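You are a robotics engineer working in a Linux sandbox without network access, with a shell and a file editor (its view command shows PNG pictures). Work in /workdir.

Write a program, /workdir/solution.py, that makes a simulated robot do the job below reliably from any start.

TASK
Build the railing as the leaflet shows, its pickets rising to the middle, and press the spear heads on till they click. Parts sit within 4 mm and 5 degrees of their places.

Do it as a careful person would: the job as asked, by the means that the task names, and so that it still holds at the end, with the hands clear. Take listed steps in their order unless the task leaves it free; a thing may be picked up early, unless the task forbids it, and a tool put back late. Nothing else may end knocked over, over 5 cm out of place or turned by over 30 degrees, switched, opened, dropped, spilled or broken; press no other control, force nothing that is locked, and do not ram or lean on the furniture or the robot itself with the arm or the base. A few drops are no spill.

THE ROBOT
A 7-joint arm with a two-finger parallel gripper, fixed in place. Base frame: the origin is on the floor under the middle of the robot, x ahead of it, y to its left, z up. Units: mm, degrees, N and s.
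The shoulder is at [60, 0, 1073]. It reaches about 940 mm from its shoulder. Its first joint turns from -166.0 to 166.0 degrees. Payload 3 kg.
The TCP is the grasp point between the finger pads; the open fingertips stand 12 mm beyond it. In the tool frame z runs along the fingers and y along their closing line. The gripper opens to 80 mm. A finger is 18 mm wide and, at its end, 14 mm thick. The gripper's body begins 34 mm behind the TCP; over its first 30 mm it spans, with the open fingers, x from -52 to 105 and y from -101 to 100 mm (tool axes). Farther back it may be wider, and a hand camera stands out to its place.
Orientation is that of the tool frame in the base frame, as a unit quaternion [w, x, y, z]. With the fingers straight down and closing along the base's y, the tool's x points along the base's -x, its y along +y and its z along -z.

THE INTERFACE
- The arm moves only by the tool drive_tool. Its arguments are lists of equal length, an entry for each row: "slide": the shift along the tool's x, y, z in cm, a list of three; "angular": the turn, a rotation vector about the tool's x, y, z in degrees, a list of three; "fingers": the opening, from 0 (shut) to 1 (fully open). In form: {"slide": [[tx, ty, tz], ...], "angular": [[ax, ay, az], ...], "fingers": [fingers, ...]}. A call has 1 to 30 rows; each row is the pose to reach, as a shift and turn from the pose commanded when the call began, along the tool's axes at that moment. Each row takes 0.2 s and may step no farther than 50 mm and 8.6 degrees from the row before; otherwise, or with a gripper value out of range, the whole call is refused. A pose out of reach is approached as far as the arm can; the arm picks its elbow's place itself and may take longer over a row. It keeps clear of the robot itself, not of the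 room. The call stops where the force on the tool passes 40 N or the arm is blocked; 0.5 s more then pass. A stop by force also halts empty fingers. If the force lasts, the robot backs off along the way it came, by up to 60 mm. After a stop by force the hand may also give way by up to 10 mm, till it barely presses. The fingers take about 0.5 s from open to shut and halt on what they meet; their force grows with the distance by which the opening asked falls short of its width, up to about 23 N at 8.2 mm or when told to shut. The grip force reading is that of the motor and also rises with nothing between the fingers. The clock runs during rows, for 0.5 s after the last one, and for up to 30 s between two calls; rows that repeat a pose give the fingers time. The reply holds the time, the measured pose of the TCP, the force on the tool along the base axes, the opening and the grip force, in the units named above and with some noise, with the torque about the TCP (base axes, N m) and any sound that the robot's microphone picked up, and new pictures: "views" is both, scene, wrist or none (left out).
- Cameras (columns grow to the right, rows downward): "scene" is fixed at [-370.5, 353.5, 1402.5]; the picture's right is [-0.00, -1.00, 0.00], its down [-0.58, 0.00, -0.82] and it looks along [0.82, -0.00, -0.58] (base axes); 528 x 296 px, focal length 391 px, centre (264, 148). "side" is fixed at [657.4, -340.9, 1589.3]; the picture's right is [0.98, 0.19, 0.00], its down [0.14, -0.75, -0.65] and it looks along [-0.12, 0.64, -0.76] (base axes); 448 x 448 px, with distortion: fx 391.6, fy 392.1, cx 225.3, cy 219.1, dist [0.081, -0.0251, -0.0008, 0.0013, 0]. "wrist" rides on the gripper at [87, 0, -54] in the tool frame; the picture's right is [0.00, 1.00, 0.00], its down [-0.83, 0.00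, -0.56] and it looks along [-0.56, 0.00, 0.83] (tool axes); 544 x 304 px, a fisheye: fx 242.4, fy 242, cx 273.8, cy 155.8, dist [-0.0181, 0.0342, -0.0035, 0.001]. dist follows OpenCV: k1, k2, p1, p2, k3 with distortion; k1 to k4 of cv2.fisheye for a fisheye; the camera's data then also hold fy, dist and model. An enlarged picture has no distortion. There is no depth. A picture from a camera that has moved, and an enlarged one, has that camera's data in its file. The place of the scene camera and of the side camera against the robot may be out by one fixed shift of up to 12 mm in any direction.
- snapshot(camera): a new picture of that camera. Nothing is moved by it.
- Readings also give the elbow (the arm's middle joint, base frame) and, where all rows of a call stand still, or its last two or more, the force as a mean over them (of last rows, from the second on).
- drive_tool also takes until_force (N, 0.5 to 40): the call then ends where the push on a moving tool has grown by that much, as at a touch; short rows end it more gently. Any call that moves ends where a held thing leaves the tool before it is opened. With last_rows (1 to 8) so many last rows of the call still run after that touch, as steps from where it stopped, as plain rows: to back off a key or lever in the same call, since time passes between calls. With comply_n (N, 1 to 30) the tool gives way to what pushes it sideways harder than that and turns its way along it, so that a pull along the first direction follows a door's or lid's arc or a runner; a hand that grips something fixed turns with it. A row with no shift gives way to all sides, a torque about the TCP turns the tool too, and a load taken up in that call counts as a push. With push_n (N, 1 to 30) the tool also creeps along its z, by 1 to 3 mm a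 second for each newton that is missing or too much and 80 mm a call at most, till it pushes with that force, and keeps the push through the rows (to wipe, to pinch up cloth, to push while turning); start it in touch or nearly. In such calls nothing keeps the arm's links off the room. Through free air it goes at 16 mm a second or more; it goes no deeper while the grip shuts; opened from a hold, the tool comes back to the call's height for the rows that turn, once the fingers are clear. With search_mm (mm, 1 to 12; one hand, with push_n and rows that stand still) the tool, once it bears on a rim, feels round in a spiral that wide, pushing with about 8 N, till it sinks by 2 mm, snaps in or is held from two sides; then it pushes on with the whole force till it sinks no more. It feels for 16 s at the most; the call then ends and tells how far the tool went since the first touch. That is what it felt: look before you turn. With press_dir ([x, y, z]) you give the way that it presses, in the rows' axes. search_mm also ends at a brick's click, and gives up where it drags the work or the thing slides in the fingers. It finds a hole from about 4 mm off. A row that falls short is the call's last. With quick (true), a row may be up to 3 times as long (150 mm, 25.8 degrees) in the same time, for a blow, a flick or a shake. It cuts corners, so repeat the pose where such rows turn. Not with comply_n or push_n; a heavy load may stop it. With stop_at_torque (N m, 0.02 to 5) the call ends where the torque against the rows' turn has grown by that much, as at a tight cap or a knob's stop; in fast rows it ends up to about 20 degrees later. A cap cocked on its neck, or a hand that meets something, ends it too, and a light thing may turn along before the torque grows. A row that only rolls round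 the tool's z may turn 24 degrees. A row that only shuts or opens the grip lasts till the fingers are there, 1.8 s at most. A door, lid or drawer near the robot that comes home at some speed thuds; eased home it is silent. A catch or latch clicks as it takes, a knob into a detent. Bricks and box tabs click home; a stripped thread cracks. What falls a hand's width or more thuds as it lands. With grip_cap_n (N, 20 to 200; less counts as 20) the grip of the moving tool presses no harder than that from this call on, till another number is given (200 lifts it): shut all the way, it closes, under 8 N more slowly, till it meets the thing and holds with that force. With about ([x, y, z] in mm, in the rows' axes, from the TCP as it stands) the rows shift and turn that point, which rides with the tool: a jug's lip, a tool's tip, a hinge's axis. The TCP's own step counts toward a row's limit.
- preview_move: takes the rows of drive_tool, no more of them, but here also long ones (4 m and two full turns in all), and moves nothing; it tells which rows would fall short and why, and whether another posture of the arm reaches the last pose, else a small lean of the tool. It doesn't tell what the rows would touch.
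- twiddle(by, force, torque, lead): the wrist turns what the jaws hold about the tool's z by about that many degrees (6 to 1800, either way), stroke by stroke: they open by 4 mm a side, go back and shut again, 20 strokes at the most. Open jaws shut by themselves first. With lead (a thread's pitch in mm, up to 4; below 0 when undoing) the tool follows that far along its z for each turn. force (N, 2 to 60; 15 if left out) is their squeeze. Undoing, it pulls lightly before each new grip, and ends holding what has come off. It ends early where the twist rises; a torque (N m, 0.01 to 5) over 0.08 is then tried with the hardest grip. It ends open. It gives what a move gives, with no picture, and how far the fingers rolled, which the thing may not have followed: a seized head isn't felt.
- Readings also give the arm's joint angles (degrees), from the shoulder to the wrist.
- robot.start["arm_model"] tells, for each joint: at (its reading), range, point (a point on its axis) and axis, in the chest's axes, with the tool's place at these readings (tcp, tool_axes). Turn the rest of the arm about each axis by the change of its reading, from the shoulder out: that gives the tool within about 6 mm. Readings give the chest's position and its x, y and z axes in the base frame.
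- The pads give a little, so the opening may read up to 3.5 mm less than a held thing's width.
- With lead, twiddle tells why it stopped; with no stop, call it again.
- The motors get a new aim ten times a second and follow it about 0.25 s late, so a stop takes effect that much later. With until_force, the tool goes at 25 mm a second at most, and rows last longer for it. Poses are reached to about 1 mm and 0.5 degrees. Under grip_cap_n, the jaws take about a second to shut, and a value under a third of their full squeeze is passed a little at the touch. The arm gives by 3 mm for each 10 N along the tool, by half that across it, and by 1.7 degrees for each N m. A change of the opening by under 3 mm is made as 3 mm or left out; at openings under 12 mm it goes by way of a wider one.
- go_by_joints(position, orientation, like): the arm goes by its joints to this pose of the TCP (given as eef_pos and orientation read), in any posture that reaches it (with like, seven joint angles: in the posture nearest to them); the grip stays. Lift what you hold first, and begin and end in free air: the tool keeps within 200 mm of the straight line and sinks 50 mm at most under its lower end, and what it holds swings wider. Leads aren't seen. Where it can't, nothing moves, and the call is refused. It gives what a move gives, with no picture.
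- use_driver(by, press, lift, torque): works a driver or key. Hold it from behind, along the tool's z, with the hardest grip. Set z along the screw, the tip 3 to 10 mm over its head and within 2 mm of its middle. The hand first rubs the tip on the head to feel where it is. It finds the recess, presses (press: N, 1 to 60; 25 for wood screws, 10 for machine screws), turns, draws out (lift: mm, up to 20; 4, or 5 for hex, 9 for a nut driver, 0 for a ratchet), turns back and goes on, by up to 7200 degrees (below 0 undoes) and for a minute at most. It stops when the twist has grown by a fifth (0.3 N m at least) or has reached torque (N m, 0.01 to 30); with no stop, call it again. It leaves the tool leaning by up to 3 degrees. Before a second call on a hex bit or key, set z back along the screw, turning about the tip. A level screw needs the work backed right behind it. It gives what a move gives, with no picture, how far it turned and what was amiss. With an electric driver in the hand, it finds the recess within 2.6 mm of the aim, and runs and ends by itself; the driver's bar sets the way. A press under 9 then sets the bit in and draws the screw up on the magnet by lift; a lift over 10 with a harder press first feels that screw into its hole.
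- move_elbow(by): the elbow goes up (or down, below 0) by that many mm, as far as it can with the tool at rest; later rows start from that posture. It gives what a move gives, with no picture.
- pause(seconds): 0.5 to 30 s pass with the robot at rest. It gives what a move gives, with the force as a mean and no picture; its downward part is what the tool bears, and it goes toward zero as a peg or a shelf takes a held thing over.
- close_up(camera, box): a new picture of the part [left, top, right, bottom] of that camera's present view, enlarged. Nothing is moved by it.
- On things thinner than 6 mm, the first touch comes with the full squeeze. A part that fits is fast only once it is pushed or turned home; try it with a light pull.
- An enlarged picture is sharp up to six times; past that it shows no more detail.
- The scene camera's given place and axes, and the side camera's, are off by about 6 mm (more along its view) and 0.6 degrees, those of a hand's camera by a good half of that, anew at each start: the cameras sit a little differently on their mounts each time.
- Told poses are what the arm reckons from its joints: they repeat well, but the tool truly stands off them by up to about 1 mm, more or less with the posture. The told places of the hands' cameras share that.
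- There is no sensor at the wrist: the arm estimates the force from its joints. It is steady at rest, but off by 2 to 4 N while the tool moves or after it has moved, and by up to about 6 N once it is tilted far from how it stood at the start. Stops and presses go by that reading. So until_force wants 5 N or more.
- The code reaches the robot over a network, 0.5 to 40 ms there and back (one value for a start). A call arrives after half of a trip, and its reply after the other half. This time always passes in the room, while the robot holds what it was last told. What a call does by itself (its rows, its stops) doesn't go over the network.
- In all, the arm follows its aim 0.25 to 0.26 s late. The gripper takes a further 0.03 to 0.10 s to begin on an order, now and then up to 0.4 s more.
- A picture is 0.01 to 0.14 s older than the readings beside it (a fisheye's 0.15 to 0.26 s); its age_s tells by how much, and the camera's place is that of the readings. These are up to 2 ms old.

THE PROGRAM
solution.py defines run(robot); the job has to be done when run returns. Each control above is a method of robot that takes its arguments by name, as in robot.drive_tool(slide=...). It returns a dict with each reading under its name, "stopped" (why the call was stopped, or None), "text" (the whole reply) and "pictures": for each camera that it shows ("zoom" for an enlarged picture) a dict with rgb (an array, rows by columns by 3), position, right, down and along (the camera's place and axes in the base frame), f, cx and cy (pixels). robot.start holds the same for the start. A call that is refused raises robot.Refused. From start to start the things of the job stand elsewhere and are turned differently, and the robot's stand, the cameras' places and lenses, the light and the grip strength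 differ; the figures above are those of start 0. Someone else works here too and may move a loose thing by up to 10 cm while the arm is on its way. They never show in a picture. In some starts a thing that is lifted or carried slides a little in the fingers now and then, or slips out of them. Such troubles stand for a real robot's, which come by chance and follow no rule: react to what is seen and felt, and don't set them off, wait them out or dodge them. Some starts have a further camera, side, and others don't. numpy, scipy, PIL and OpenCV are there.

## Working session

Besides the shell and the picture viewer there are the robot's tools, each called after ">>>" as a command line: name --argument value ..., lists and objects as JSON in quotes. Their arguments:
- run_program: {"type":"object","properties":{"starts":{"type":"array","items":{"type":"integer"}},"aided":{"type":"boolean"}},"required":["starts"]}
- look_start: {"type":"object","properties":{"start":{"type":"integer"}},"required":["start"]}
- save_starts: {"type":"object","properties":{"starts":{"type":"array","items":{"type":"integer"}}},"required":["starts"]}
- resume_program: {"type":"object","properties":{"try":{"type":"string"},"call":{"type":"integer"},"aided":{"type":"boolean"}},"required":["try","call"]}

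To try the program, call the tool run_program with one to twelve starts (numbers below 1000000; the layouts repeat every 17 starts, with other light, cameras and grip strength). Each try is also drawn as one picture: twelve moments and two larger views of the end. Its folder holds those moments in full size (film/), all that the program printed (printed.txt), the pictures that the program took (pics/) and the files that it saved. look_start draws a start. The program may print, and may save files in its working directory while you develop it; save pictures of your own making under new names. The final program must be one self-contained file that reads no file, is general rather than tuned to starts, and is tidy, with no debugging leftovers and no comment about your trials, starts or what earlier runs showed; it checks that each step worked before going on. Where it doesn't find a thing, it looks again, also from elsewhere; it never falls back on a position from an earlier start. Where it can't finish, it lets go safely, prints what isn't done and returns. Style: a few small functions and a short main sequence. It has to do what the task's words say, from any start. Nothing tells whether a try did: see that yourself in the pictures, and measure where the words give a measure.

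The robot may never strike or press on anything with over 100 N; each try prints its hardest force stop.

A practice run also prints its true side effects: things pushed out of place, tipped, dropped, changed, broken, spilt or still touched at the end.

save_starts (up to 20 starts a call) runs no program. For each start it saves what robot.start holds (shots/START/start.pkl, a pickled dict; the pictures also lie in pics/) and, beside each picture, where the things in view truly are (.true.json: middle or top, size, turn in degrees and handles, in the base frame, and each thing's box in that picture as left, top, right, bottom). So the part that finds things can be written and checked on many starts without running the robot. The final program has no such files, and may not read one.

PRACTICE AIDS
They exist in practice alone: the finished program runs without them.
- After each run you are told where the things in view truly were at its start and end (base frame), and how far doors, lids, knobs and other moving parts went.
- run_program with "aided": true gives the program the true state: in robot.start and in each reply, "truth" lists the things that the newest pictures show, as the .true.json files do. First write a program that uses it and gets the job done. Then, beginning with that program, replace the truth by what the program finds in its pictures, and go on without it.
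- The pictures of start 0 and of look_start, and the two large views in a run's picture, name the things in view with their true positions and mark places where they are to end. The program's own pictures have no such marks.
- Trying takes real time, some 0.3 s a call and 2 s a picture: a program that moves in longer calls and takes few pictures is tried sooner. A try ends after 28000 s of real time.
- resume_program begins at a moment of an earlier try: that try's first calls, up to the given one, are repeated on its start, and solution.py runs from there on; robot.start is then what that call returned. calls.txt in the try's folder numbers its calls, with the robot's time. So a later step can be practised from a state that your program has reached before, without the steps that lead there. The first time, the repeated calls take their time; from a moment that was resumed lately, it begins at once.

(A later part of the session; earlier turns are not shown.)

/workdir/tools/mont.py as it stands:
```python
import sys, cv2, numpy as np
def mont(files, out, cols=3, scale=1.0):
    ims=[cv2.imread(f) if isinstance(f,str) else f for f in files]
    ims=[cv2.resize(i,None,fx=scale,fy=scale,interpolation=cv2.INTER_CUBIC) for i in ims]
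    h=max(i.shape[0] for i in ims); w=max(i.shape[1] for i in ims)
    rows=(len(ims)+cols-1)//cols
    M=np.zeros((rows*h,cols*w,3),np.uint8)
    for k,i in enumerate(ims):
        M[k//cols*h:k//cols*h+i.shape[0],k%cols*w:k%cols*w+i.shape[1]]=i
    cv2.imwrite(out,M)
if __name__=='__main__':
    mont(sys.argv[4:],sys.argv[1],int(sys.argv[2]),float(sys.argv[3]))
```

```bash
cd /workdir; cat src/00_head.py src/20_parts.py src/25_hand.py src/50_arm.py src/55_survey.py src/05_dev.py src/70_dev.py
```

```text
"""Builds the border railing of the leaflet.

Every part is known by its shape. Its pose is measured by fitting that shape to the edges in the
wrist camera's pictures: before it is picked, while it is held over its place, and once it is left
there. Grips are chosen from many by reach and by room for the arm. Units are mm, degrees and N.
"""
import itertools
from collections import namedtuple
from functools import cache, cached_property

import cv2
import numpy as np
from numpy.linalg import inv as inverse
from scipy.spatial import ConvexHull, KDTree
from scipy.spatial.transform import Rotation


# ---------------------------------------------------------------- poses

def pose(turn=np.eye(3), place=(0, 0, 0)):
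    T = np.eye(4)
    T[:3, :3], T[:3, 3] = turn, place
    return T


def shift(x=0.0, y=0.0, z=0.0):
    return pose(place=(x, y, z))


def spin(axis, degrees):
    c, s = np.cos(np.radians(degrees)), np.sin(np.radians(degrees))
    i, j = {"x": (1, 2), "y": (2, 0), "z": (0, 1)}[axis]
    T = np.eye(4)
    T[i, i], T[i, j], T[j, i], T[j, j] = c, -s, s, c
    return T


def nudge(v):
    """The pose of a shift v[:3] and a rotation vector v[3:]."""
    return pose(cv2.Rodrigues(np.radians(np.asarray(v[3:], float)))[0], v[:3])


def apart(A, B):
    """The nudge that takes A to B, in A's axes."""
    D = inverse(A) @ B
    return np.r_[D[:3, 3], Rotation.from_matrix(D[:3, :3]).as_rotvec(degrees=True)]


def carry(T, points):
    return np.asarray(points, float) @ T[:3, :3].T + T[:3, 3]


def heading(v):
    return np.degrees(np.arctan2(v[1], v[0]))


def wrap(angle, period=360):
    return (angle + period / 2) % period - period / 2


def length(v):
    return np.linalg.norm(v, axis=-1)


# ---------------------------------------------------------------- the parts

PITCH, SEAT, BEAM = 64, 12, 38        # bottom rail: holes apart, their floor, its top
HOLES = [PITCH * k for k in range(-2, 3)]
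SLOTS = [42 * k for k in range(-2, 3)]        # of the picket stand
UPRIGHT, LYING, FLIPPED = np.eye(4), spin("y", 90), spin("x", 180)
QUARTERS = [spin("z", a) for a in (0, 90, 180, 270)]
EIGHTHS = [turn @ way for way in (UPRIGHT, FLIPPED) for turn in QUARTERS]


class Kind:
    """A sort of thing: how it looks, which turns leave it the same, and how it rests on the table.

    The first of its rests is the usual one. Its halts, in which it may be put down on the way, are the
    stops at each quarter turn.
    """

    def __init__(self, name, shape, colour, rests, turns=QUARTERS[::2], stops=()):
        self.name, self.shape, self.colour, self.turns = name, shape, colour, np.array(turns)
        self.rests, self.halts = rests, []
        for T in [turn @ stop for stop in stops for turn in QUARTERS]:
            if not any(np.allclose(T @ turn, other) for turn in turns for other in self.halts):
                self.halts.append(T)


def picket(name, size):
    shape = Shape([stack(square, (10, 0), (10, size - 7), (4, size))])
    return Kind(name, shape, "iron", [shift(z=5) @ LYING], QUARTERS, [shift(z=5) @ LYING, UPRIGHT])


def holes(width, z, facing=1):
    return [(square(width, z, x), facing) for x in HOLES]


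def flange(side):
    return np.vstack([box(-150, 150, 7.2 * side, 12 * side, 4.7, 8.2),
                      box(-148.5, 148.5, 8.7 * side, 10.5 * side, 9.7, 9.7)])


BASE = Kind("bottom rail", Shape(
    [box(-160, 160, -13, 13, 6, BEAM), box(120, 160, -70, 70, 0, 6), box(-160, -120, -70, 70, 0, 6)],
    holes(14.3, BEAM) + [(circle(9, 6, x, y, 12), 1) for x in (-140, 140) for y in (-52, 52)]), "red", [UPRIGHT])
PICKETS = SHORT, MEDIUM, LONG = picket("short picket", 170), picket("medium picket", 190), picket("long picket", 210)
COLLAR_RESTS = [shift(z=25), shift(z=15) @ LYING]
COLLAR = Kind("collar", Shape(
    [stack(circle, (24.2, 25 * s), (24.2, 20 * s), (19.5, 14 * s)) for s in (1, -1)]
    + [stack(circle, (19.5, -14), (27.5, -8), (30, -3.5), (30, 3.5), (27.5, 8), (19.5, 14))],
    [(square(13.2, 25 * s), s) for s in (1, -1)], 1.5),
    "brass", COLLAR_RESTS, EIGHTHS, [*COLLAR_RESTS, COLLAR_RESTS[1] @ spin("z", 45)])
CHANNEL = Kind("channel rail", Shape(
    [box(-150, 150, -12, 12, 0, 4.7), flange(1), flange(-1)], holes(14.2, 4.7) + holes(12, 0, -1)),
    "red", [shift(z=14), UPRIGHT], stops=[UPRIGHT])
RING_RESTS = [shift(z=33.5) @ spin("x", 90), shift(z=25.5) @ spin("x", 90), shift(z=6)]
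RING = Kind("ring", Shape(
    [stack(circle, (51, -5.9), (51, 5.9))], [(circle(45, 5.9 * s), s) for s in (1, -1)], 1.5, bore=45),
    "iron", RING_RESTS, [spin("z", a) @ way for way in (UPRIGHT, FLIPPED) for a in range(0, 360, 5)], RING_RESTS[1:])
FLAT = Kind("flat rail", Shape([box(-150, 150, -12, 12, -2.5, 2.5)], holes(13.7, 2.5) + holes(13.7, -2.5, -1)),
            "iron", [shift(z=16.5), shift(z=2.5)], EIGHTHS[::2], [shift(z=2.5)])
SPEAR_RESTS = [shift(z=8.4) @ spin("y", 89), UPRIGHT]
SPEAR = Kind("spear head", Shape(
    [stack(square, (16.7, 0), (16.7, 20)), stack(square, (17.1, 20), (17.1, 23), (8, 26)),
     stack(square, (8, 26), (18, 34), (2.4, 58))], [(square(13, 0), -1)], 1.0),
    "brass", SPEAR_RESTS, QUARTERS, SPEAR_RESTS)

LEAFLET = Kind("leaflet", Shape([np.array([(x, y, z) for x in (-211, 211) for y, z in ((0, 0), (150, 263), (198, 0))])],
                                step=6.0), "paper", [UPRIGHT], [UPRIGHT])
STAND = Kind("picket stand", Shape([box(-105, 105, -40, 40, 0, 35)], step=3.0), "wood", [UPRIGHT])
CRADLES = Kind("ring stand", Shape(
    [box(-72, 72, -45, 45, 0, 8)] + [box(x - 23, x + 23, y + 6.7 * s, y + 10.7 * s, 8, 14)
                                     for x in (-42, 42) for y in (-28, 28) for s in (1, -1)]), "wood", [UPRIGHT])
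TRESTLE = Kind("trestle", Shape(
    [box(x - 7.5, x + 7.5, -47, 47, 0, 14) for x in (-90, 90)] + [box(-90, 90, -8, 8, 0, 10)]), "wood", [UPRIGHT])
POINTED = (SPEAR, *PICKETS)        # these look different from their two ends


# ---------------------------------------------------------------- the hand and its grips

LENS = shift(87, 0, -54) @ spin("y", -34.26) @ spin("z", 90)        # the wrist camera in the tool's axes
PALM = Shape([np.vstack([box(-20, 20, -101, 100, -34, -34), box(-32, 32, -104, 102, -126, -85)])], step=6.0)
FITTINGS = Shape([box(-52, -25, -21, 21, -88, -44), carry(LENS, box(-14, 14, -14, 14, -30, 0)),
                  np.vstack([box(20, 30, -9, 9, -112, -94), box(86, 104, -9, 9, -84, -68)])], step=6.0)
PAD = np.array([[(8.9, 2, 9.3), (8.9, 9.45, 9.3)], [(8.9, 9.45, 9.3), (8.9, 9.45, -6.3)],      # edges of a black pad
                [(8.9, 7.95, -6.3), (-8.7, 8.25, -5.8)], [(-8.7, 2, -5.8), (-8.7, 8.25, -5.8)]])


@cache
def fingers(opening):
    half = opening / 2
    return Shape([np.vstack([box(-9, 9, s * half, s * (half + 14), -6, 12),
                             box(-10.5, 10.5, s * (half + 3), s * (half + 26), -40, -30)]) for s in (1, -1)], step=6.0)


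def pad_edges(opening):
    """Points on the edges of both pads, and the edges' directions there."""
    ends = np.vstack([(PAD + (0, opening / 2, 0)) * (1, side, 1) for side in (1, -1)])
    spans = ends[:, 1] - ends[:, 0]
    points = ends[:, 0] + np.linspace(0.15, 0.85, 10)[:, None, None] * spans
    return points.reshape(-1, 3), np.tile(spans / length(spans)[:, None], (10, 1))


def hand_pose(place, bearing, tilt=0.0, roll=0.0):
    """The tool pointing down, then tilted towards the bearing; that lowers its camera unless roll is 180."""
    return shift(*place) @ spin("z", bearing) @ spin("y", 180 - tilt) @ spin("z", roll)


class Grip:
    """A way to hold a thing: the tool's pose in the thing's axes, the width held, and a cost for being less sure."""

    def __init__(self, hold, width, cost=0.0, slant=0.0):
        self.hold, self.width, self.cost = hold, width, cost
        self.opening = round(width / np.cos(np.radians(slant)) + 18 * np.tan(np.radians(slant))) + 11


def grips_at(frame, width, tilts, cost=0.0, yaws=(0,), floor=np.inf):
    """Grips from above at a frame's origin, drawn back so that the fingertips clear a floor that far below."""
    grips = []
    for tilt, yaw in itertools.product(tilts, yaws):
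        slant = np.radians(abs(tilt))
        back = max(0, 12 * np.cos(slant) + 9 * np.sin(slant) + 1.6 - floor)
        grips.append(Grip(frame @ hand_pose((0, 0, back), yaw, tilt), width, cost + abs(tilt) / 200))
    return grips


def picket_grips(kind):
    top, middle = shift(z=kind.shape.high[2] - 15), shift(z=kind.shape.middle[2] + 10) @ LYING
    return (grips_at(top, 10, (0, 10, -10, 20, -20, 30, -30)) + grips_at(top, 10, (-40, 40, 50), 0.6)
            + grips_at(middle, 10, (-28, -15, 0, 15), 1.5, BOTH_WAYS, floor=5)
            + [grip for x in (-45, -25, 30, 55)
               for grip in grips_at(middle @ shift(x), 10, (-25, 0), 2.5, BOTH_WAYS, floor=5)])


def rail_grips(on_trestle, on_table):
    """on_trestle and on_table tell how far below the rail's origin the fingertips may reach there."""
    return (grips_at(UPRIGHT, 24, (0, 8, -8), floor=on_trestle)
            + grips_at(UPRIGHT, 24, (20, -20, -35), 0.5, floor=on_trestle)
            + [grip for x in (-20, 20) for grip in grips_at(shift(x), 24, (0, 20, -20, -35), 1.5, floor=on_trestle)]
            + grips_at(UPRIGHT, 24, (0, -20), 1.0, floor=on_table))


def slanting_grips(frame, width, floor, most):
    """Grips that meet a lying thing at a slant of up to most, so that it turns as the fingers shut."""
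    return [Grip(grip.hold, width, grip.cost + slant / 20, slant) for slant in range(15, most + 1, 15) for grip in
            grips_at(frame, width, (0, -20, -35, -45, 20), 0.0, (slant, -slant, 180 + slant, 180 - slant), floor)]


BOTH_WAYS, EDGEWISE = (0, 180), spin("x", -90)
GRIPS = {kind: picket_grips(kind) for kind in PICKETS}
SIDES = [spin("z", yaw) for yaw in range(0, 90, 15)]        # of a collar
GRIPS[COLLAR] = [grip for side in SIDES for grip in (
    grips_at(side @ shift(z=1), 30, (-20, -35, -45, -53))
    + grips_at(side @ shift(z=26), 24, (0, 20, -20, -35), 0.1)
    + grips_at(side @ shift(3, 0, 28), 24, (-45,), 0.6)
    + grips_at(side @ LYING @ shift(z=3), 30, (30, 15, 0, -20, -40), 1.2)                       # when it lies
    + grips_at(side @ LYING @ shift(z=3), 50, (0, -20, -40), 1.2, (90,)))]                      # by its ends
GRIPS[CHANNEL], GRIPS[FLAT] = rail_grips(2.6, 0), rail_grips(6, 2.5)
GRIPS[RING] = (grips_at(EDGEWISE @ shift(z=28), 11.8, (0,))                                     # by its faces
               + grips_at(EDGEWISE, 51, (0, -15, -30, -45), 0.5, (90, 270))                     # across it
               + grips_at(UPRIGHT, 51, (0, -20, -45, 31), 0.5, floor=6)
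               + grips_at(shift(y=24), 3, (0, -20), 1.0, BOTH_WAYS, floor=6))                   # by its wall
GRIPS[SPEAR] = (grips_at(shift(z=11) @ LYING, 16.7, (-45, -40, -30, -20, -10, 0, 10), 0.0, BOTH_WAYS, floor=8.4)
                + grips_at(shift(z=29) @ LYING, 17.5, (-45, -30, 30), 0.6, BOTH_WAYS, floor=8.4)
                + grips_at(shift(z=29), 17.5, (0, 10, -10, 20, -20, 30, -30), 0.3)
                + grips_at(shift(z=36), 17.5, (-25, -30, -35), 0.8)
                + grips_at(shift(z=29) @ EDGEWISE, 58, (0, -15, -30, -45), 0.8, BOTH_WAYS, floor=8.4))    # by its ends
SLANTING = {kind: [grip for z in kind.shape.middle[2] + np.array([-45, 10, 55])
                   for grip in slanting_grips(shift(z=z) @ LYING, 10, 5, 45)] for kind in PICKETS}
SLANTING[CHANNEL], SLANTING[FLAT] = slanting_grips(UPRIGHT, 24, 0, 30), slanting_grips(UPRIGHT, 24, 2.5, 15)
SLANTING[SPEAR] = slanting_grips(shift(z=29) @ LYING, 17, 8.4, 60)


# ---------------------------------------------------------------- moving and looking

class Arm:
    """The robot, driven by tool poses. T is the pose commanded; the wrist camera's place corrects the readings."""

    def __init__(self, robot):
        self.robot, self.reply, self.chain = robot, robot.start, Chain(robot.start)
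        self.lens, self.table_tint, self.bias, self.sounds = LENS, None, np.zeros(3), ""
        self.T, self.opening = self.measured, self.gap

    @property
    def measured(self):
        w, x, y, z = self.reply["orientation"]
        return pose(Rotation.from_quat([x, y, z, w]).as_matrix(), self.reply["eef_pos"] + self.bias)

    @property
    def q(self):
        return np.array(self.reply["joint angles"])

    @property
    def gap(self):
        return self.reply["finger_gap"]

    def ended(self, reply, T):
        """Takes in the reply to a move towards T, and tells whether the tool got there."""
        self.reply, self.sounds = reply, self.sounds + str(reply.get("heard", ""))
        arrived = not reply["stopped"] and "out of reach" not in reply["text"]
        self.T = T if arrived else self.measured
        note_move(self, T)  #DEV
        return arrived

    def move(self, *poses, opening=None, step=30.0, rests=0, **options):
        """Drives the tool straight through the poses, step mm a row; tells whether it got there."""
        self.opening, path = self.opening if opening is None else opening, []
        for A, B in zip((self.T, *poses), poses):
            way = apart(A, B)
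            count = int(max(length(way[:3]) / step, length(way[3:]) / 7)) + 1
            path += [A @ nudge(way * (k + 1) / count) for k in range(count)]
        path += [(self.T, *poses)[-1]] * rests
        for first in range(0, len(path), 30):
            part = path[first:first + 30]
            rows = np.array([apart(self.T, T) for T in part])
            reply = self.robot.drive_tool(slide=(rows[:, :3] / 10).tolist(), angular=rows[:, 3:].tolist(),
                                          fingers=[min(1.0, self.opening / 80)] * len(rows), views="none", **options)
            if not self.ended(reply, part[-1]):
                return False
        return True

    def fingers(self, opening):
        if opening != self.opening:
            self.move(opening=opening, rests=3)

    def swing(self, q, tries=2):
        """Goes to the posture q by the joints, in hops that bow little, or else in rows; tells whether it got there."""
        way = np.linspace(self.q, q, 9)
        tools = self.chain.tools(way)
        bow = tools[:, :3, 3] - np.linspace(*tools[[0, -1], :3, 3], 9)
        if length(bow).max() > 90 or bow[:, 2].min() < -25:
            return self.swing(way[4]) and self.swing(q)
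        x, y, z, w = Rotation.from_matrix(tools[-1, :3, :3]).as_quat()
        try:
            return self.ended(self.robot.go_by_joints(position=(tools[-1, :3, 3] - self.bias).tolist(),
                                                      orientation=[w, x, y, z], like=q.tolist()), tools[-1])
        except self.robot.Refused:
            log('REFUSED', self.q, q)  #DEV
            if not tries:
                return self.move(*tools[1:], step=15)
            return self.move(*tools[1:5], step=15) and self.swing(q, tries - 1)

    def look(self, points=None):
        """A view at rest, enlarged so far as still shows the points."""
        self.reply, camera = self.robot.pause(seconds=0.5), self.robot.start["pictures"]["wrist"]
        centre, height = np.array([camera["cx"], camera["cy"]]), camera["rgb"].shape[0]
        low, side = np.array([centre[0] - 0.41 * height, 0]), 0.82 * height
        if points is not None:
            rays = carry(inverse(self.T @ self.lens), points)
            aside = length(rays[:, :2])[:, None] + 1e-6
            pixels = rays[:, :2] / aside * np.arctan2(aside, rays[:, 2:]) * camera["f"]
            pixels = np.clip(pixels, -height / 2, height / 2) + centre
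            side = np.clip(np.ptp(pixels, axis=0).max() + 10, 0.35 * height, height)
            low = (pixels.min(0) + pixels.max(0) - side) / 2
            low[1] = np.clip(low[1], 0, height - side)
        picture = self.robot.close_up(camera="wrist", box=[int(v) for v in (*low, *(low + side))])["pictures"]["zoom"]
        view = View(picture, self.gap, self.lens, self.table_tint)
        self.T, self.bias = view.tool, view.tool[:3, 3] - self.reply["eef_pos"]
        note_view(self, view, picture)  #DEV
        return view


def work_point(arm):
    """A point near the middle of the work: where the scene camera looks, at about a table's height."""
    camera = arm.robot.start["pictures"]["scene"]
    eye, along = np.array(camera["position"]), np.array(camera["along"])
    return eye + along * (arm.chain.shoulder[2] - 330 - eye[2]) / along[2]


def lookouts(arm, turn=0.0):
    """Postures high over the table from which the camera covers it: a near row and a far row."""
    shoulder = arm.chain.shoulder
    ahead = heading(work_point(arm) - shoulder) + turn
    rows = [(420, a, 0, 0) for a in (-36, -18, 0, 18, 36)] + [(640, a, 38, 180) for a in (28, 9, -9, -28)]
    goals = np.array([hand_pose(carry(shift(*shoulder) @ spin("z", ahead + a), (r, 0, 150)), ahead + a, tilt, roll)
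                      for r, a, tilt, roll in rows])
    return arm.chain.solve(goals, arm.chain.seeds(goals)[:, 0])[0]


import pickle, time  #DEV
np.set_printoptions(precision=2, suppress=True, linewidth=200)  #DEV
PICS, LOGFILE, ARMS = [], [], []  #DEV
SKIP = ('clock', 'eef_pos', 'orientation', 'force', 'torque', 'finger_gap', 'finger_force', 'joint angles', 'elbow', 'chest position', 'chest axes', "joints allow a turn about the tool's z of")  #DEV
def log(*a):  #DEV
    if not LOGFILE: LOGFILE.append(open('log.txt', 'w'))  #DEV
    print(*[round(float(x), 2) if isinstance(x, (float, np.floating)) else x for x in a], file=LOGFILE[0], flush=True)  #DEV
def note_move(arm, T):  #DEV
    r = arm.reply  #DEV
    log('   mv', TRUTH.get('calls'), r['clock'], np.array(r['eef_pos']), 'err', apart(T, arm.measured), 'F', r['force'], 'gap', r['finger_gap'], r['finger_force'], 'q', arm.q.round().astype(int), r['stopped'] or '', *[l for l in r['text'].split('\n') if l.split(':')[0] not in SKIP])  #DEV
def note_view(arm, view, picture):  #DEV
    view.number = len(PICS); PICS.append(0)  #DEV
    w = ARMS[0]; state = dict(things=[(t.kind.name, t.T, t is w.held, bool(t.place)) for t in w.things], hold=w.hold, truth=TRUTH.get('now'))  #DEV
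    with open('pics.pkl', 'ab') as f: pickle.dump((dict(picture, state=state, rgb=cv2.imencode('.png', picture['rgb'])[1]), view.opening, arm.lens, arm.table_tint, arm.reply['clock']), f)  #DEV
    log('   pic', view.number, 'f', view.f)  #DEV
TRUTH = {}  #DEV
class Spy:  #DEV
    def __init__(self, robot): self.robot, self.calls = robot, 0  #DEV
    def __getattr__(self, name):  #DEV
        f = getattr(self.robot, name)  #DEV
        if name in ('start', 'Refused'): return f  #DEV
        def call(**k):  #DEV
            self.calls += 1; TRUTH['calls'] = self.calls; r = f(**k)  #DEV
            if r.get('truth'): TRUTH['now'] = r['truth']  #DEV
            return r  #DEV
        return call  #DEV
def truly(kind, T):  #DEV
    m = carry(T, kind.shape.middle); c = [t for t in TRUTH.get('now', []) if t['name'].endswith(kind.name)]  #DEV
    if not c: return ''  #DEV
    t = min(c, key=lambda t: length(m - t['centre']))  #DEV
    return f"TRUE {(m - t['centre']).round(1)} tilt {t['tilt']}" if length(m - t['centre']) < 120 else ''  #DEV
def note_things(work):  #DEV
    log('things', {k.name: sum(t.kind is k for t in work.things) - n for k, n in STOCK.items() if sum(t.kind is k for t in work.things) != n}, 'z', work.table.centre[2], 'cpu', time.process_time())  #DEV
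    with open('things.pkl', 'ab') as f: pickle.dump(([(t.kind.name, t.T) for t in work.things], work.table.T, work.table.half, work.table.centre), f)  #DEV
DROPS, STREAK = {}, [0, 0]  #DEV
def too_many(work, trouble):  #DEV
    n = len(work.built()); STREAK[:] = n, (STREAK[1] + 1 if n == STREAK[0] else 1)  #DEV
    return STREAK[1] > 3  #DEV
def plan_drops(work):  #DEV
    rng = DROPS['rng'] = np.random.default_rng(int(work.base.T[:2, 3] @ (1000, 10)) % 100000)  #DEV
    for name, (chance, count) in MODE.items() if TRUTH.get('now') else ():  #DEV
        DROPS[name] = [0] * rng.integers(count) + [1] if rng.random() < chance else []  #DEV
def inject(work, tool=None, q=None):  #DEV
    if not work.held: return  #DEV
    arm, rng, todo = work.arm, DROPS['rng'], DROPS.get(work.held.kind.name.split()[-1], [])  #DEV
    if q is None: DROPS['now'] = todo.pop(0) if todo else 0  #DEV
    if not DROPS.get('now') or (q is None and rng.random() < (0.8 if work.held.kind in PICKETS else 0.6)): return  #DEV
    DROPS['now'] = 0  #DEV
    if q is None: arm.move(shift(z=rng.uniform(40, max(45, min(100, tool[2, 3] - arm.T[2, 3])))) @ arm.T, step=8)  #DEV
    else: arm.swing(arm.q + (q - arm.q) * rng.uniform(0.05, 0.5))  #DEV
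    T = arm.T @ inverse(work.hold); log('INJECT', work.held.kind.name, 'lift' if q is None else 'carry', carry(T, work.held.kind.shape.middle), 'from', work.origin.place.T[:3, 3])  #DEV
    arm.fingers(round(work.width) + 6); arm.robot.pause(seconds=0.5); work.lose(work.held, 'was dropped for a test')  #DEV
```

```bash
cd /workdir; cat src/30_vision.py; cat exp/w.py; cat tools/ed.py tools/build.sh
```

```text
# ---------------------------------------------------------------- fitting shapes to pictures

# For each shade of a colour: log(R/G), log(B/G) and log(G) against the table top's own, and how widely each scatters
COLOURS = {"table": [((0.0, 0.0, -0.1), (0.045, 0.045, 0.4))],
           "red": [((0.66, -0.29, -0.55), (0.11, 0.07, 0.45))],
           "brass": [((0.22, -0.58, 0.15), (0.045, 0.11, 0.5))],
           "wood": [((0.32, -0.41, 0.0), (0.045, 0.06, 0.35))],
           "paper": [((0.15, -0.2, 0.75), (0.07, 0.09, 0.25))],
           "iron": [((0.15, -0.14, -0.65), (0.06, 0.07, 0.4)), ((0.07, -0.06, -1.2), (0.07, 0.07, 0.2)),
                    ((0.115, -0.115, 0.15), (0.025, 0.025, 0.35))]}


def tints(rgb):
    r, g, b = np.log(cv2.GaussianBlur(rgb.astype(np.float32), (0, 0), 1.0) + 4).transpose(2, 0, 1)
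    return np.dstack([r - g, b - g, g])


class View:
    """An undistorted picture from the wrist camera, with the tool's pose and opening at the time."""

    def __init__(self, picture, opening, lens=LENS, table_tint=None):
        axes = Rotation.from_matrix(np.array([picture[k] for k in ("right", "down", "along")]).T)
        self.tool = pose(axes.as_matrix(), picture["position"]) @ inverse(LENS)
        self.eye, self.opening, self.table_tint = self.tool @ lens, opening, table_tint
        self.f, self.centre = picture["f"], np.array([picture["cx"], picture["cy"]]) - 0.5
        self.rgb, self.hand = picture["rgb"], [(fingers(round(opening)), self.tool), (PALM, self.tool)]
        self.size = np.array(self.rgb.shape[1::-1])
        self.lab = cv2.cvtColor(self.rgb.astype(np.float32) / 255, cv2.COLOR_RGB2Lab) * np.float32([1, 1.5, 1.5])

    @cached_property
    def colours(self):
        """For each colour, how likely each pixel is to be of it."""
        tint = tints(self.rgb) - self.table_tint
        odds = [sum(np.exp(-0.5 * np.sum(((tint - mean) / spread) ** 2, 2)) for mean, spread in np.float32(shades))
                for shades in COLOURS.values()]
        total = sum(odds) + 0.003
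        return {name: np.float16(odd / total) for name, odd in zip(COLOURS, odds)}

    def detail(self):
        """The fine pattern of light and dark, outside the hand."""
        fine, coarse = (cv2.GaussianBlur(self.lab[..., 0], (0, 0), blur) for blur in (1.5, 5))
        return np.tanh((fine - coarse) / 1.5) * self.outside([])

    def project(self, points):
        """Pixels of points given in the camera's axes."""
        return points[..., :2] / np.maximum(points[..., 2:], 1) * self.f + self.centre

    def pixels(self, T, points):
        return self.project(carry(inverse(self.eye) @ T, points))

    def holds(self, pixels, margin=4):
        return np.all((pixels > margin) & (pixels < self.size - margin), -1)

    def sample(self, image, pixels):
        column, row = np.moveaxis(np.clip(pixels.round(), 0, self.size - 1).astype(int), -1, 0)
        return np.float32(image[row, column])

    def open_to(self, T, points, others):
        """Which of the points are in the picture and behind nothing."""
        shown = self.holds(self.pixels(T, points))
        shown[shown] = unhidden(self.eye[:3, 3], carry(T, points[shown]), [*others, *self.hand])
        return shown

    def edges_of(self, shape, T, others=()):
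        """The points on the shape's edges that this view shows, and the edges' directions there."""
        ray = carry(inverse(T), self.eye[:3, 3]) - shape.points
        ray /= length(ray)[:, None]
        one, other = np.sum(ray * shape.one, 1), np.sum(ray * shape.other, 1)
        shown = np.where(shape.sharp, np.maximum(one, other) > 0.02, one * other < 0)
        shown &= (abs(np.sum(ray * shape.ways, 1)) < 0.97) & self.holds(self.pixels(T, shape.points))
        shown &= shown.cumsum() % (1 + shown.sum() // 400) == 0
        shown[shown] = self.open_to(T, shape.points[shown], [(shape, T), *others])
        return shape.points[shown], shape.ways[shown]

    def lines(self, C, points, ways):
        """Pixels and unit normals of edge points; C takes the points to the camera's axes."""
        pixels = self.project(carry(C, points))
        along = self.project(carry(C, points + 0.1 * ways)) - pixels
        return pixels, along[:, ::-1] * (1, -1) / length(along)[:, None]

    def nearest_edge(self, pixels, normals, reach):
        """How far along each normal the likeliest edge lies, and how clear it is (0 to 1)."""
        step = max(0.5, reach / 6)
        across = np.arange(-16, 17) * step
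        along = np.array([-2, 0, 2])[:, None, None] * (normals[:, ::-1] * (1, -1))[:, None, None]
        grid = np.float32(pixels[:, None, None] + across[:, None] * normals[:, None, None] + along)
        grid = grid.reshape(len(pixels), -1, 2)
        colours = cv2.remap(self.lab, grid, None, cv2.INTER_LINEAR, borderMode=cv2.BORDER_REPLICATE)
        colours = sum(np.split(colours, 3, axis=1)) / 3
        colours = cv2.GaussianBlur(colours, (7, 1), max(0.8, 0.9 / step))
        strength = length(np.gradient(colours, axis=1)) / min(step, 1)
        clear = strength / (strength + 1.0)
        peak = (strength >= np.roll(strength, 1, 1)) & (strength > np.roll(strength, -1, 1))
        best = (peak * clear ** 2 * np.exp(-0.5 * (across / reach) ** 2))[:, 1:-1].argmax(1) + 1
        a, b, c = (strength[np.arange(len(best)), best + k] for k in (-1, 0, 1))
        offset = across[best] + step * np.clip(0.5 * (a - c) / np.minimum(a - 2 * b + c, -1e-6), -1, 1)
        return offset, b ** 2 / (b ** 2 + 0.8 ** 2)

    @cached_property
    def grain(self):
        """Per pixel, the cosine and sine of twice the direction across the edge there."""
        gy, gx = np.gradient(cv2.GaussianBlur(self.lab, (0, 0), 1.2), axis=(0, 1))
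        xx, yy, xy = (gx * gx).sum(2), (gy * gy).sum(2), (gx * gy).sum(2)
        return np.float16(cv2.GaussianBlur(np.dstack([xx - yy, 2 * xy]) / (xx + yy + 0.7)[..., None], (0, 0), 2.0))

    def match(self, T, points, ways, shifts):
        """For each shift of T, how many of the points lie on an edge that runs their way."""
        C = inverse(self.eye) @ T
        nx, ny = self.lines(C, points, ways)[1].T
        pixels = self.project(carry(C, points) + (shifts @ self.eye[:3, :3])[:, None])
        return np.sum(self.sample(self.grain, pixels) * np.c_[nx * nx - ny * ny, 2 * nx * ny], (1, 2))

    def outside(self, things):
        """A mask of the pixels that show none of the things, nor the hand."""
        mask = np.ones(self.rgb.shape[:2], np.float32)
        for shape, T in [*things, *self.hand]:
            for solid in shape.solids:
                corners = carry(inverse(self.eye) @ T, solid)
                if corners[:, 2].min() > 10:
                    cv2.fillConvexPoly(mask, cv2.convexHull(self.project(corners).round().astype(np.int32)), 0)
        return cv2.erode(mask, np.ones((5, 5)))

    def weighted(self, colour, mask):
        return np.dstack([self.colours[colour] * mask, mask])

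    def flattened(self, image, origin, cell, size):
        """The image as it lies on a level square of cells, the first of them at origin."""
        C = inverse(self.eye) @ shift(*origin)
        lens = np.array([[self.f, 0, self.centre[0]], [0, self.f, self.centre[1]], [0, 0, 1]])
        warp = lens @ (C[:3, [0, 1, 3]] * (cell, cell, 1))
        return cv2.warpPerspective(image, warp, (size, size), flags=cv2.INTER_LINEAR | cv2.WARP_INVERSE_MAP)


def unhidden(eye, points, things):
    """Which of the points can be seen from the eye past the things (shape, pose)."""
    shown = np.ones(len(points), bool)
    if not len(points):
        return shown
    middle = points.mean(0)
    sight, spread = middle - eye, length(points - middle).max()
    centres = np.array([T[:3, :3] @ shape.middle + T[:3, 3] for shape, T in things]).reshape(-1, 3) - eye
    along = np.clip(centres @ sight / (sight @ sight), 0, 1)
    for (shape, T), aside in zip(things, length(centres - along[:, None] * sight)):
        if aside > shape.radius + spread:
            continue
        origin, ends = (eye - T[:3, 3]) @ T[:3, :3], (points - T[:3, 3]) @ T[:3, :3]
        near = shown & np.all((np.minimum(ends, origin) < shape.high) & (np.maximum(ends, origin) > shape.low), 1)
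        if near.any():
            shown[near] = ~shape.hides(origin, ends[near])
    return shown


def settle(pairs, cameras, spread, reaches):
    """Finds the numbers x that lay edge points on the pictures' edges.

    pairs holds (view, points, ways); cameras(x) gives, for each pair, the pose of its points in the
    camera; spread is how far each number is likely to be from 0. Returns x and the share of the
    points that then lie on an edge.
    """
    x, spread = np.zeros(len(spread)), np.asarray(spread, float)
    for reach in reaches:
        here = cameras(x)
        moved = [cameras(x + 0.01 * e) for e in np.eye(len(x))]
        slopes, misses, clears, reach_px = [], [], [], []
        for i, (view, points, ways) in enumerate(pairs):
            pixels, normals = view.lines(here[i], points, ways)
            reach_px.append(np.full(len(points), max(1.0, reach * view.f / carry(here[i], points)[:, 2].mean())))
            miss, clear = view.nearest_edge(pixels, normals, reach_px[-1][0])
            slopes.append(np.array([np.sum((view.project(carry(m[i], points)) - pixels) * normals, 1) / 0.01
                                    for m in moved]).T)
            misses.append(miss)
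            clears.append(clear)
        slope, miss, clear, reach_px = map(np.concatenate, (slopes, misses, clears, reach_px))
        change = np.zeros(len(x))
        for _ in range(5):
            rest = (miss - slope @ change) / reach_px
            weight = clear / (1 + 2 * rest ** 2) ** 2 / (2 * reach_px) ** 2
            change = np.linalg.solve(slope.T @ (slope * weight[:, None]) + np.diag(spread ** -2),
                                     slope.T @ (weight * miss) - x / spread ** 2)
        x += change
    return x, np.mean(clear * (abs(rest) < 1))


def shown_edges(views, shape, T, others):
    pairs = [(view, *view.edges_of(shape, T, others)) for view in views]
    return [pair for pair in pairs if len(pair[1]) > 8]


def fit(views, kind, T, frame, spread, others, reach=1.5):
    """The pose near T whose edges fit the views, and how well they and its colour do (0 to 1).

    spread is how far T may be off, as a nudge in the axes of frame.
    """
    support, own = 0.0, inverse(frame) @ T
    for reaches in (np.geomspace(reach, 1, 2 + int(reach)), (0.7, 0.5, 0.4, 0.4)):
        pairs = shown_edges(views, kind.shape, frame @ own, others)
        if not pairs:
            return T, 0.0
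        eyes = [inverse(view.eye) @ frame for view, _, _ in pairs]
        x, support = settle(pairs, lambda x: eyes @ (nudge(x) @ own), spread, reaches)
        own = nudge(x) @ own
    return frame @ own, support * min(1.0, 2 * colour_share(views, kind, frame @ own, others))


def colour_share(views, kind, T, others, backdrop=()):
    """How much of a thing at T has its colour in the views, save where it lies before things of the backdrop."""
    core, shares = kind.shape.core[:200], []
    shades = [kind.colour] + ["paper"] * (kind.colour == "brass")        # brass may glare
    for view in views:
        pixels = view.pixels(T, core[view.open_to(T, core, others)])
        if backdrop:
            pixels = pixels[view.sample(view.outside(backdrop), pixels) > 0]
        shares += list(sum(view.sample(view.colours[shade], pixels) for shade in shades))
    return (sum(shares) + 1) / (len(shares) + 3)


def search(views, kind, T, frame, span, others, least=0, trust=0.07):
    """Like fit, for a thing that may be off by as much as span; a pose far from T has to fit better by trust."""
    radii = length(carry(inverse(frame) @ T, kind.shape.corners)[:, CROSSWISE]).max(0)
    strides = np.clip(kind.shape.step, 2, 3) * np.r_[1, 1, 1, np.degrees(1.5 / radii)]
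    steps = [np.arange(-n, n + 1) * stride for n, stride in zip(span // strides, strides)]
    shifts = np.array(list(itertools.product(*steps[:3]))) @ frame[:3, :3].T
    found = []
    for turn in itertools.product(*steps[3:]):
        U = frame @ nudge((0, 0, 0, *turn)) @ inverse(frame) @ T
        pairs = shown_edges(views, kind.shape, U, others)
        score = sum((view.match(U, points, ways, shifts) for view, points, ways in pairs), np.zeros(len(shifts)))
        found.append((score.max() / (20 + sum(len(pair[1]) for pair in pairs)), shift(*shifts[score.argmax()]) @ U))
    starts = [T] + [U for _, U in sorted(found, key=lambda entry: -entry[0])[:2]]
    kept, *moved = (fit(views, kind, U, frame, np.clip(span, least, 3), others) for U in starts)
    best = max(moved, key=lambda entry: entry[1])
    T, support = best if best[1] > kept[1] + trust else kept
    if kind is COLLAR:
        return fit(views, kind, turned_by_hole(views, T, others), frame, np.clip(span, least, 3), others)
    return T, support


def turned_by_hole(views, T, others):
    """A collar's pose, turned about its axis till its square hole lies where the views show it."""
    shape = COLLAR.shape
    hole = length(shape.points[:, :2]) < 9.5
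    points, ways = shape.points[hole], shape.ways[hole]

    def score(U):
        shown = [(view, view.open_to(U, points, [(shape, U), *others])) for view in views]
        return sum(view.match(U, points[mask], ways[mask], np.zeros((1, 3)))[0] for view, mask in shown)

    return max((T @ spin("z", yaw) for yaw in sorted(np.arange(-45, 45, 1.5), key=abs)), key=score)


def shifted_by_rims(view, T, others):
    """The channel rail's pose, shifted across till its colour ends at both its rims."""
    rims = np.array([(x, y, 8.2) for x in range(-150, 151, 3) for y in (-12, 12)])
    rims, red = rims[view.open_to(T, rims, others)], view.colours["red"]

    def score(U):
        return sum(np.sign(inward) * view.sample(red, view.pixels(U, rims * (1, 1 - inward / 12, 1))).sum()
                   for inward in (-1.2, -0.8, -0.4, 0.4, 0.8, 1.2))

    return max((T @ shift(y=y) for y in sorted(np.arange(-35, 36) / 10, key=abs)), key=score)


def level(T, kind):
    """The level frame at the middle of a thing, headed along its length or, if that is upright, its x axis."""
    along = T[:3, np.argmax(kind.shape.high - kind.shape.low)]
    return shift(*carry(T, kind.shape.middle)) @ spin("z", heading(along if abs(along[2]) < 0.7 else T[:3, 0]))


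def colour_map(views, pictures, origin, cell, size):
    """The views' common word on a level square; pictures hold (value x weight, weight) for each."""
    total = sum(view.flattened(picture, origin, cell, size) for view, picture in zip(views, pictures))
    return total[..., 0] / (total[..., 1] + 0.3)


def spot(views, masks, kind, rest, centre, radius):
    """Scores and poses in which a thing resting so, within radius of centre, would fill a patch of its colour."""
    shape, cell = kind.shape, 2 * max(kind.shape.step, 2)
    rest = shift(*-carry(rest, shape.middle)[:2]) @ rest
    low, high, first, arc = (-np.inf, -np.inf, 1), (np.inf, np.inf, 51), 0, 360 if kind in POINTED else 180
    if kind is LEAFLET:        # it faces the robot, and is known by its front edge
        high, first, arc = (np.inf, -50, 15), heading(centre) - 160, 140
    core, halo = (carry(rest, points) for points in (shape.core, shape.halo))
    core, halo = (points[np.all((points > low) & (points < high), 1)][:100] for points in (core, halo))
    probes, weights = np.vstack([core, halo]), [1 / len(core)] * len(core) + [-0.8 / len(halo)] * len(halo)
    size, pad = int(2 * radius / cell), int(length(probes[:, :2]).max() / cell) + 2
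    corner = centre - (radius, radius, 0)
    pictures = [view.weighted(kind.colour, mask) for view, mask in zip(views, masks)]
    layers = {k: colour_map(views, pictures, corner + np.array([-pad, -pad, k]) * cell, cell, size + 2 * pad)
              for k in set(np.round(probes[:, 2] / cell))}
    best, yaws = np.zeros((size, size), np.float32), np.zeros((size, size))
    for yaw in first + np.arange(0, arc, np.degrees(1.5 / pad)):
        score = np.zeros_like(best)
        for (i, j, k), weight in zip(np.round(carry(spin("z", yaw), probes) / cell).astype(int), weights):
            score = cv2.scaleAdd(layers[k][pad + j:pad + j + size, pad + i:pad + i + size], weight, score)
        yaws[score > best] = yaw
        best = np.maximum(best, score)
    peaks = np.argwhere((best > 0.2) & (best == cv2.dilate(best, np.ones((7, 7)))))
    return [(best[j, i], shift(*(corner + (i * cell, j * cell, 0))) @ spin("z", yaws[j, i]) @ rest) for j, i in peaks]


def betters(places, scores):
    """For each of the places, how many in the same square of the table have a higher score."""
    squares = places[:, :2] // 80 @ (1, 1000)
    order, counts = np.lexsort((-scores, squares)), np.zeros(len(scores))
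    counts[order] = np.arange(len(order)) - np.searchsorted(squares[order], squares[order])
    return counts


def tumble(views, masks, kind, centre, radius):
    """Poses in any attitude, best first, in which a thing within radius of centre would fill a space of its colour."""
    shape, rng, cell, corner = kind.shape, np.random.default_rng(0), 3.5, centre - (radius, radius, 0)
    pictures = [view.weighted(kind.colour, mask) for view, mask in zip(views, masks)]
    size = int(2 * radius / cell)
    space = np.array([np.float16(colour_map(views, pictures, corner + (0, 0, cell * k), cell, size) ** 2)
                      for k in range(72)]).T
    space[:, :, [0, -1]] = 0
    probes = np.float32(np.vstack([shape.core[:50], shape.halo[:50]]) - shape.middle)

    def scores(turns, places):
        turned = probes @ np.float32(turns.as_matrix()).transpose(0, 2, 1)
        cells = (turned + np.float32(places[:, None] - corner)) / cell
        filled = space[tuple(np.clip(cells + 0.5, 0, np.array(space.shape) - 1).astype(np.int16).T)]
        sunk = np.maximum(-cells[:, :50, 2].min(1), 0)
        return filled[:50].mean(0, float) - 0.8 * filled[50:].mean(0, float) - sunk / 4

    seeds = np.argwhere(space >= 0.3 * space.max())
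    seeds = seeds[betters(cell * seeds, space[tuple(seeds.T)]) < 500]
    turns = Rotation.from_quat(rng.normal(size=(12000, 4)))
    places = corner + cell * rng.choice(seeds, len(turns)) - turns.apply(rng.choice(probes[:50], len(turns)))
    best, radii = scores(turns, places), length(shape.core.std(0)[CROSSWISE])
    for stride in np.geomspace(10, 1, 120):
        keep = np.argsort(betters(places, best) / 1500 - best)[:max(300, int(len(best) * 0.96))]
        turns, places, best = turns[keep], places[keep], best[keep]
        reach = stride * rng.uniform(size=(len(best), 1))
        new_turns = turns * Rotation.from_rotvec(rng.normal(size=places.shape) * reach / radii)
        new_places = places + rng.normal(size=places.shape) * reach
        new = scores(new_turns, new_places)
        better = new > best
        turns[better], places[better], best[better] = new_turns[better], new_places[better], new[better]
    order = np.argsort(betters(places, best) / 100 - best)
    return [pose(turns[i].as_matrix(), places[i]) @ shift(*-shape.middle) for i in order]


exec(open('/workdir/tools/dev.py').read())
import time
def log(*a): pass
class Tb(Table):
    failed=[]
    def __init__(s,T,half,centre): s.T,s.half,s.centre=T,half,centre
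class FakeRobot:
    def __init__(s,n): s.start=pickle.load(open(f'/workdir/shots/{n if glob.glob(f"/workdir/shots/{n}") else n%17}/start.pkl','rb'))
def work_at(run,pic):
    n=int(run.split('start')[1]); v=load_views(run,[pic])[pic]; w=Work(FakeRobot(n))
    _,*tb=pickle.load(open(run+'/things.pkl','rb')); w.table=Tb(*tb); w.table.tint=v.table_tint
    w.things=[Thing(KINDS[k],T) for k,T,h,p in v.state['things']]; w.base=w.things[0]; w.steps=design(w.base)
    for t,(k,T,h,p) in zip(w.things,v.state['things']):
        if p: t.place=min((pl for s in w.steps for pl in s if pl.kind is t.kind),key=lambda pl:length(pl.T[:3,3]-T[:3,3]))
    w.table.centre[2]=w.base.T[2,3]
    return w,v
def desc(l):
    tool=l.place.T@l.hold
    return f"g{GRIPS[l.place.kind].index(l.grip)} t{np.degrees(np.arccos(-tool[2,2]))*(-1 if tool[2,0]>0 else 1):.0f} c{l.cost:.1f}"
def plan_view(w,extra=(),name='a'):
    im=np.full((900,900,3),255,'u1'); P=lambda p:(450-(np.atleast_2d(p)[:,1::-1]-w.table.centre[1::-1])*0.75).round().astype(np.int32)
    cv2.polylines(im,[P(carry(w.table.T,square(2,0)*(*w.table.half,0)))],True,(0,0,0))
    for col,ts in (((0,0,200),w.things),((0,160,0),extra)):
      for s,T in ts:
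        for so in s.solids: cv2.polylines(im,[cv2.convexHull(P(carry(T,so)))],True,col)
    cv2.circle(im,tuple(P(w.arm.chain.shoulder)[0].tolist()),8,(255,0,0))
    cv2.imwrite(f'/workdir/tmp/{name}.png',im)
def sub(f,a,b):
    f='/workdir/src/'+f; s=open(f).read(); assert s.count(a)==1,(f,a,s.count(a)); open(f,'w').write(s.replace(a,b))
def between(f,a,z,b):
    f='/workdir/src/'+f; s=open(f).read(); assert s.count(a)==1,(f,a,s.count(a)); i=s.index(a); j=s.index(z,i+1) if z else len(s); open(f,'w').write(s[:i]+b+s[j:])
# build.sh [final]
cd /workdir
if [ "$1" = final ]; then cat src/*.py | grep -v '#DEV$' > solution.py; else cat src/*.py > solution.py; fi
python -c "import ast;ast.parse(open('/workdir/solution.py').read())"; python -m pyflakes solution.py 2>/dev/null; wc -l solution.py
```

```bash
cd /workdir; export OMP_NUM_THREADS=1 OPENBLAS_NUM_THREADS=1; ls runs | tail -20; cat tools/dev.py | head -40; grep -h "lower ring" runs/033*/log.txt | head -50
```

```text
024_start103
024_start104
024_start105
024_start106
024_start107
026_start101
027_start105
028_start103
029_start105
030_start103
031_start101
032_start0
033_start108
033_start109
033_start110
033_start111
033_start112
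033_start113
033_start114
033_start115
import glob,pickle,sys
sys.path.insert(0,'/workdir/tools')
from mont import mont
for _f in sorted(glob.glob('/workdir/src/*.py')): exec(compile(open(_f).read(),_f,'exec'))
np.set_printoptions(precision=2,suppress=True,linewidth=200)
def draw(view,items,others=(),gam=.75,im=None):
    if im is None: im=(255*(view.rgb[...,::-1]/255.)**gam).astype('u1').copy()
    for k,(s,T) in enumerate(items):
        p,w=view.edges_of(s,T,others)
        for u in view.project(carry(inverse(view.eye)@T,p)):
            cv2.circle(im,(int(round(u[0]*16)),int(round(u[1]*16))),8,[(0,255,0),(255,255,0),(255,0,255)][k%3],-1,cv2.LINE_AA,4)
    return im
def load_views(run,idx=None):
    out=[];f=open(run+'/pics.pkl','rb')
    while True:
        try: p,op,lens,tint,clock=pickle.load(f)
        except EOFError: break
        if idx is None or len(out) in idx:
            p['rgb']=cv2.imdecode(p['rgb'],1); v=View(p,op,lens,tint); v.clock=clock; v.state=p.get('state')
        else: v=None
        out.append(v)
    return out
KINDS={k.name:k for k in [BASE,*STOCK]}
  lower ring low 31.82 rise 95.8
  lower ring low 33.99 rise 115.8
  lower ring low 30.87 rise 115.8
  lower ring low 11.52 rise 95.8
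  lower ring low 0.0 rise 0.0
  lower ring low 11.74 rise 95.8
  lower ring low 11.11 rise 95.8
  lower ring low 11.16 rise 95.8
  lower ring low 11.46 rise 95.8
  lower ring low 31.47 rise 115.8
  lower ring low 10.83 rise 95.8
  lower ring low 31.4 rise 115.8
  lower ring low 29.96 rise 115.8
  lower ring low 30.13 rise 115.8
  lower ring low 0.78 rise 0.0
  lower ring low 11.69 rise 95.8
  lower ring low 10.6 rise 95.8
  lower ring low 11.0 rise 95.8
  lower ring low 31.3 rise 115.8
  lower ring low 30.38 rise 115.8
  lower ring low 0.71 rise 0.0
  lower ring low 32.72 rise 115.8
  lower ring low 36.54 rise 95.8
  lower ring low 38.62 rise 115.8
  lower ring low 31.53 rise 115.8
  lower ring low 10.39 rise 95.8
  lower ring low 0.09 rise 0.0
  lower ring low 10.54 rise 95.8
  lower ring low 0.0 rise 0.0
  lower ring low 38.16 rise 115.8
  lower ring low 12.37 rise 95.8
  lower ring low 11.99 rise 95.8
  lower ring low 31.69 rise 115.8
  lower ring low 31.58 rise 115.8
  lower ring low 2.04 rise 0.0
  lower ring low 30.91 rise 115.8
  lower ring low 34.59 rise 95.8
  lower ring low 36.61 rise 115.8
  lower ring low 37.09 rise 115.8
  lower ring low 31.6 rise 115.8
  lower ring low 0.15 rise 0.0
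  lower ring low 0.95 rise 0.0
  lower ring low 11.58 rise 95.8
```

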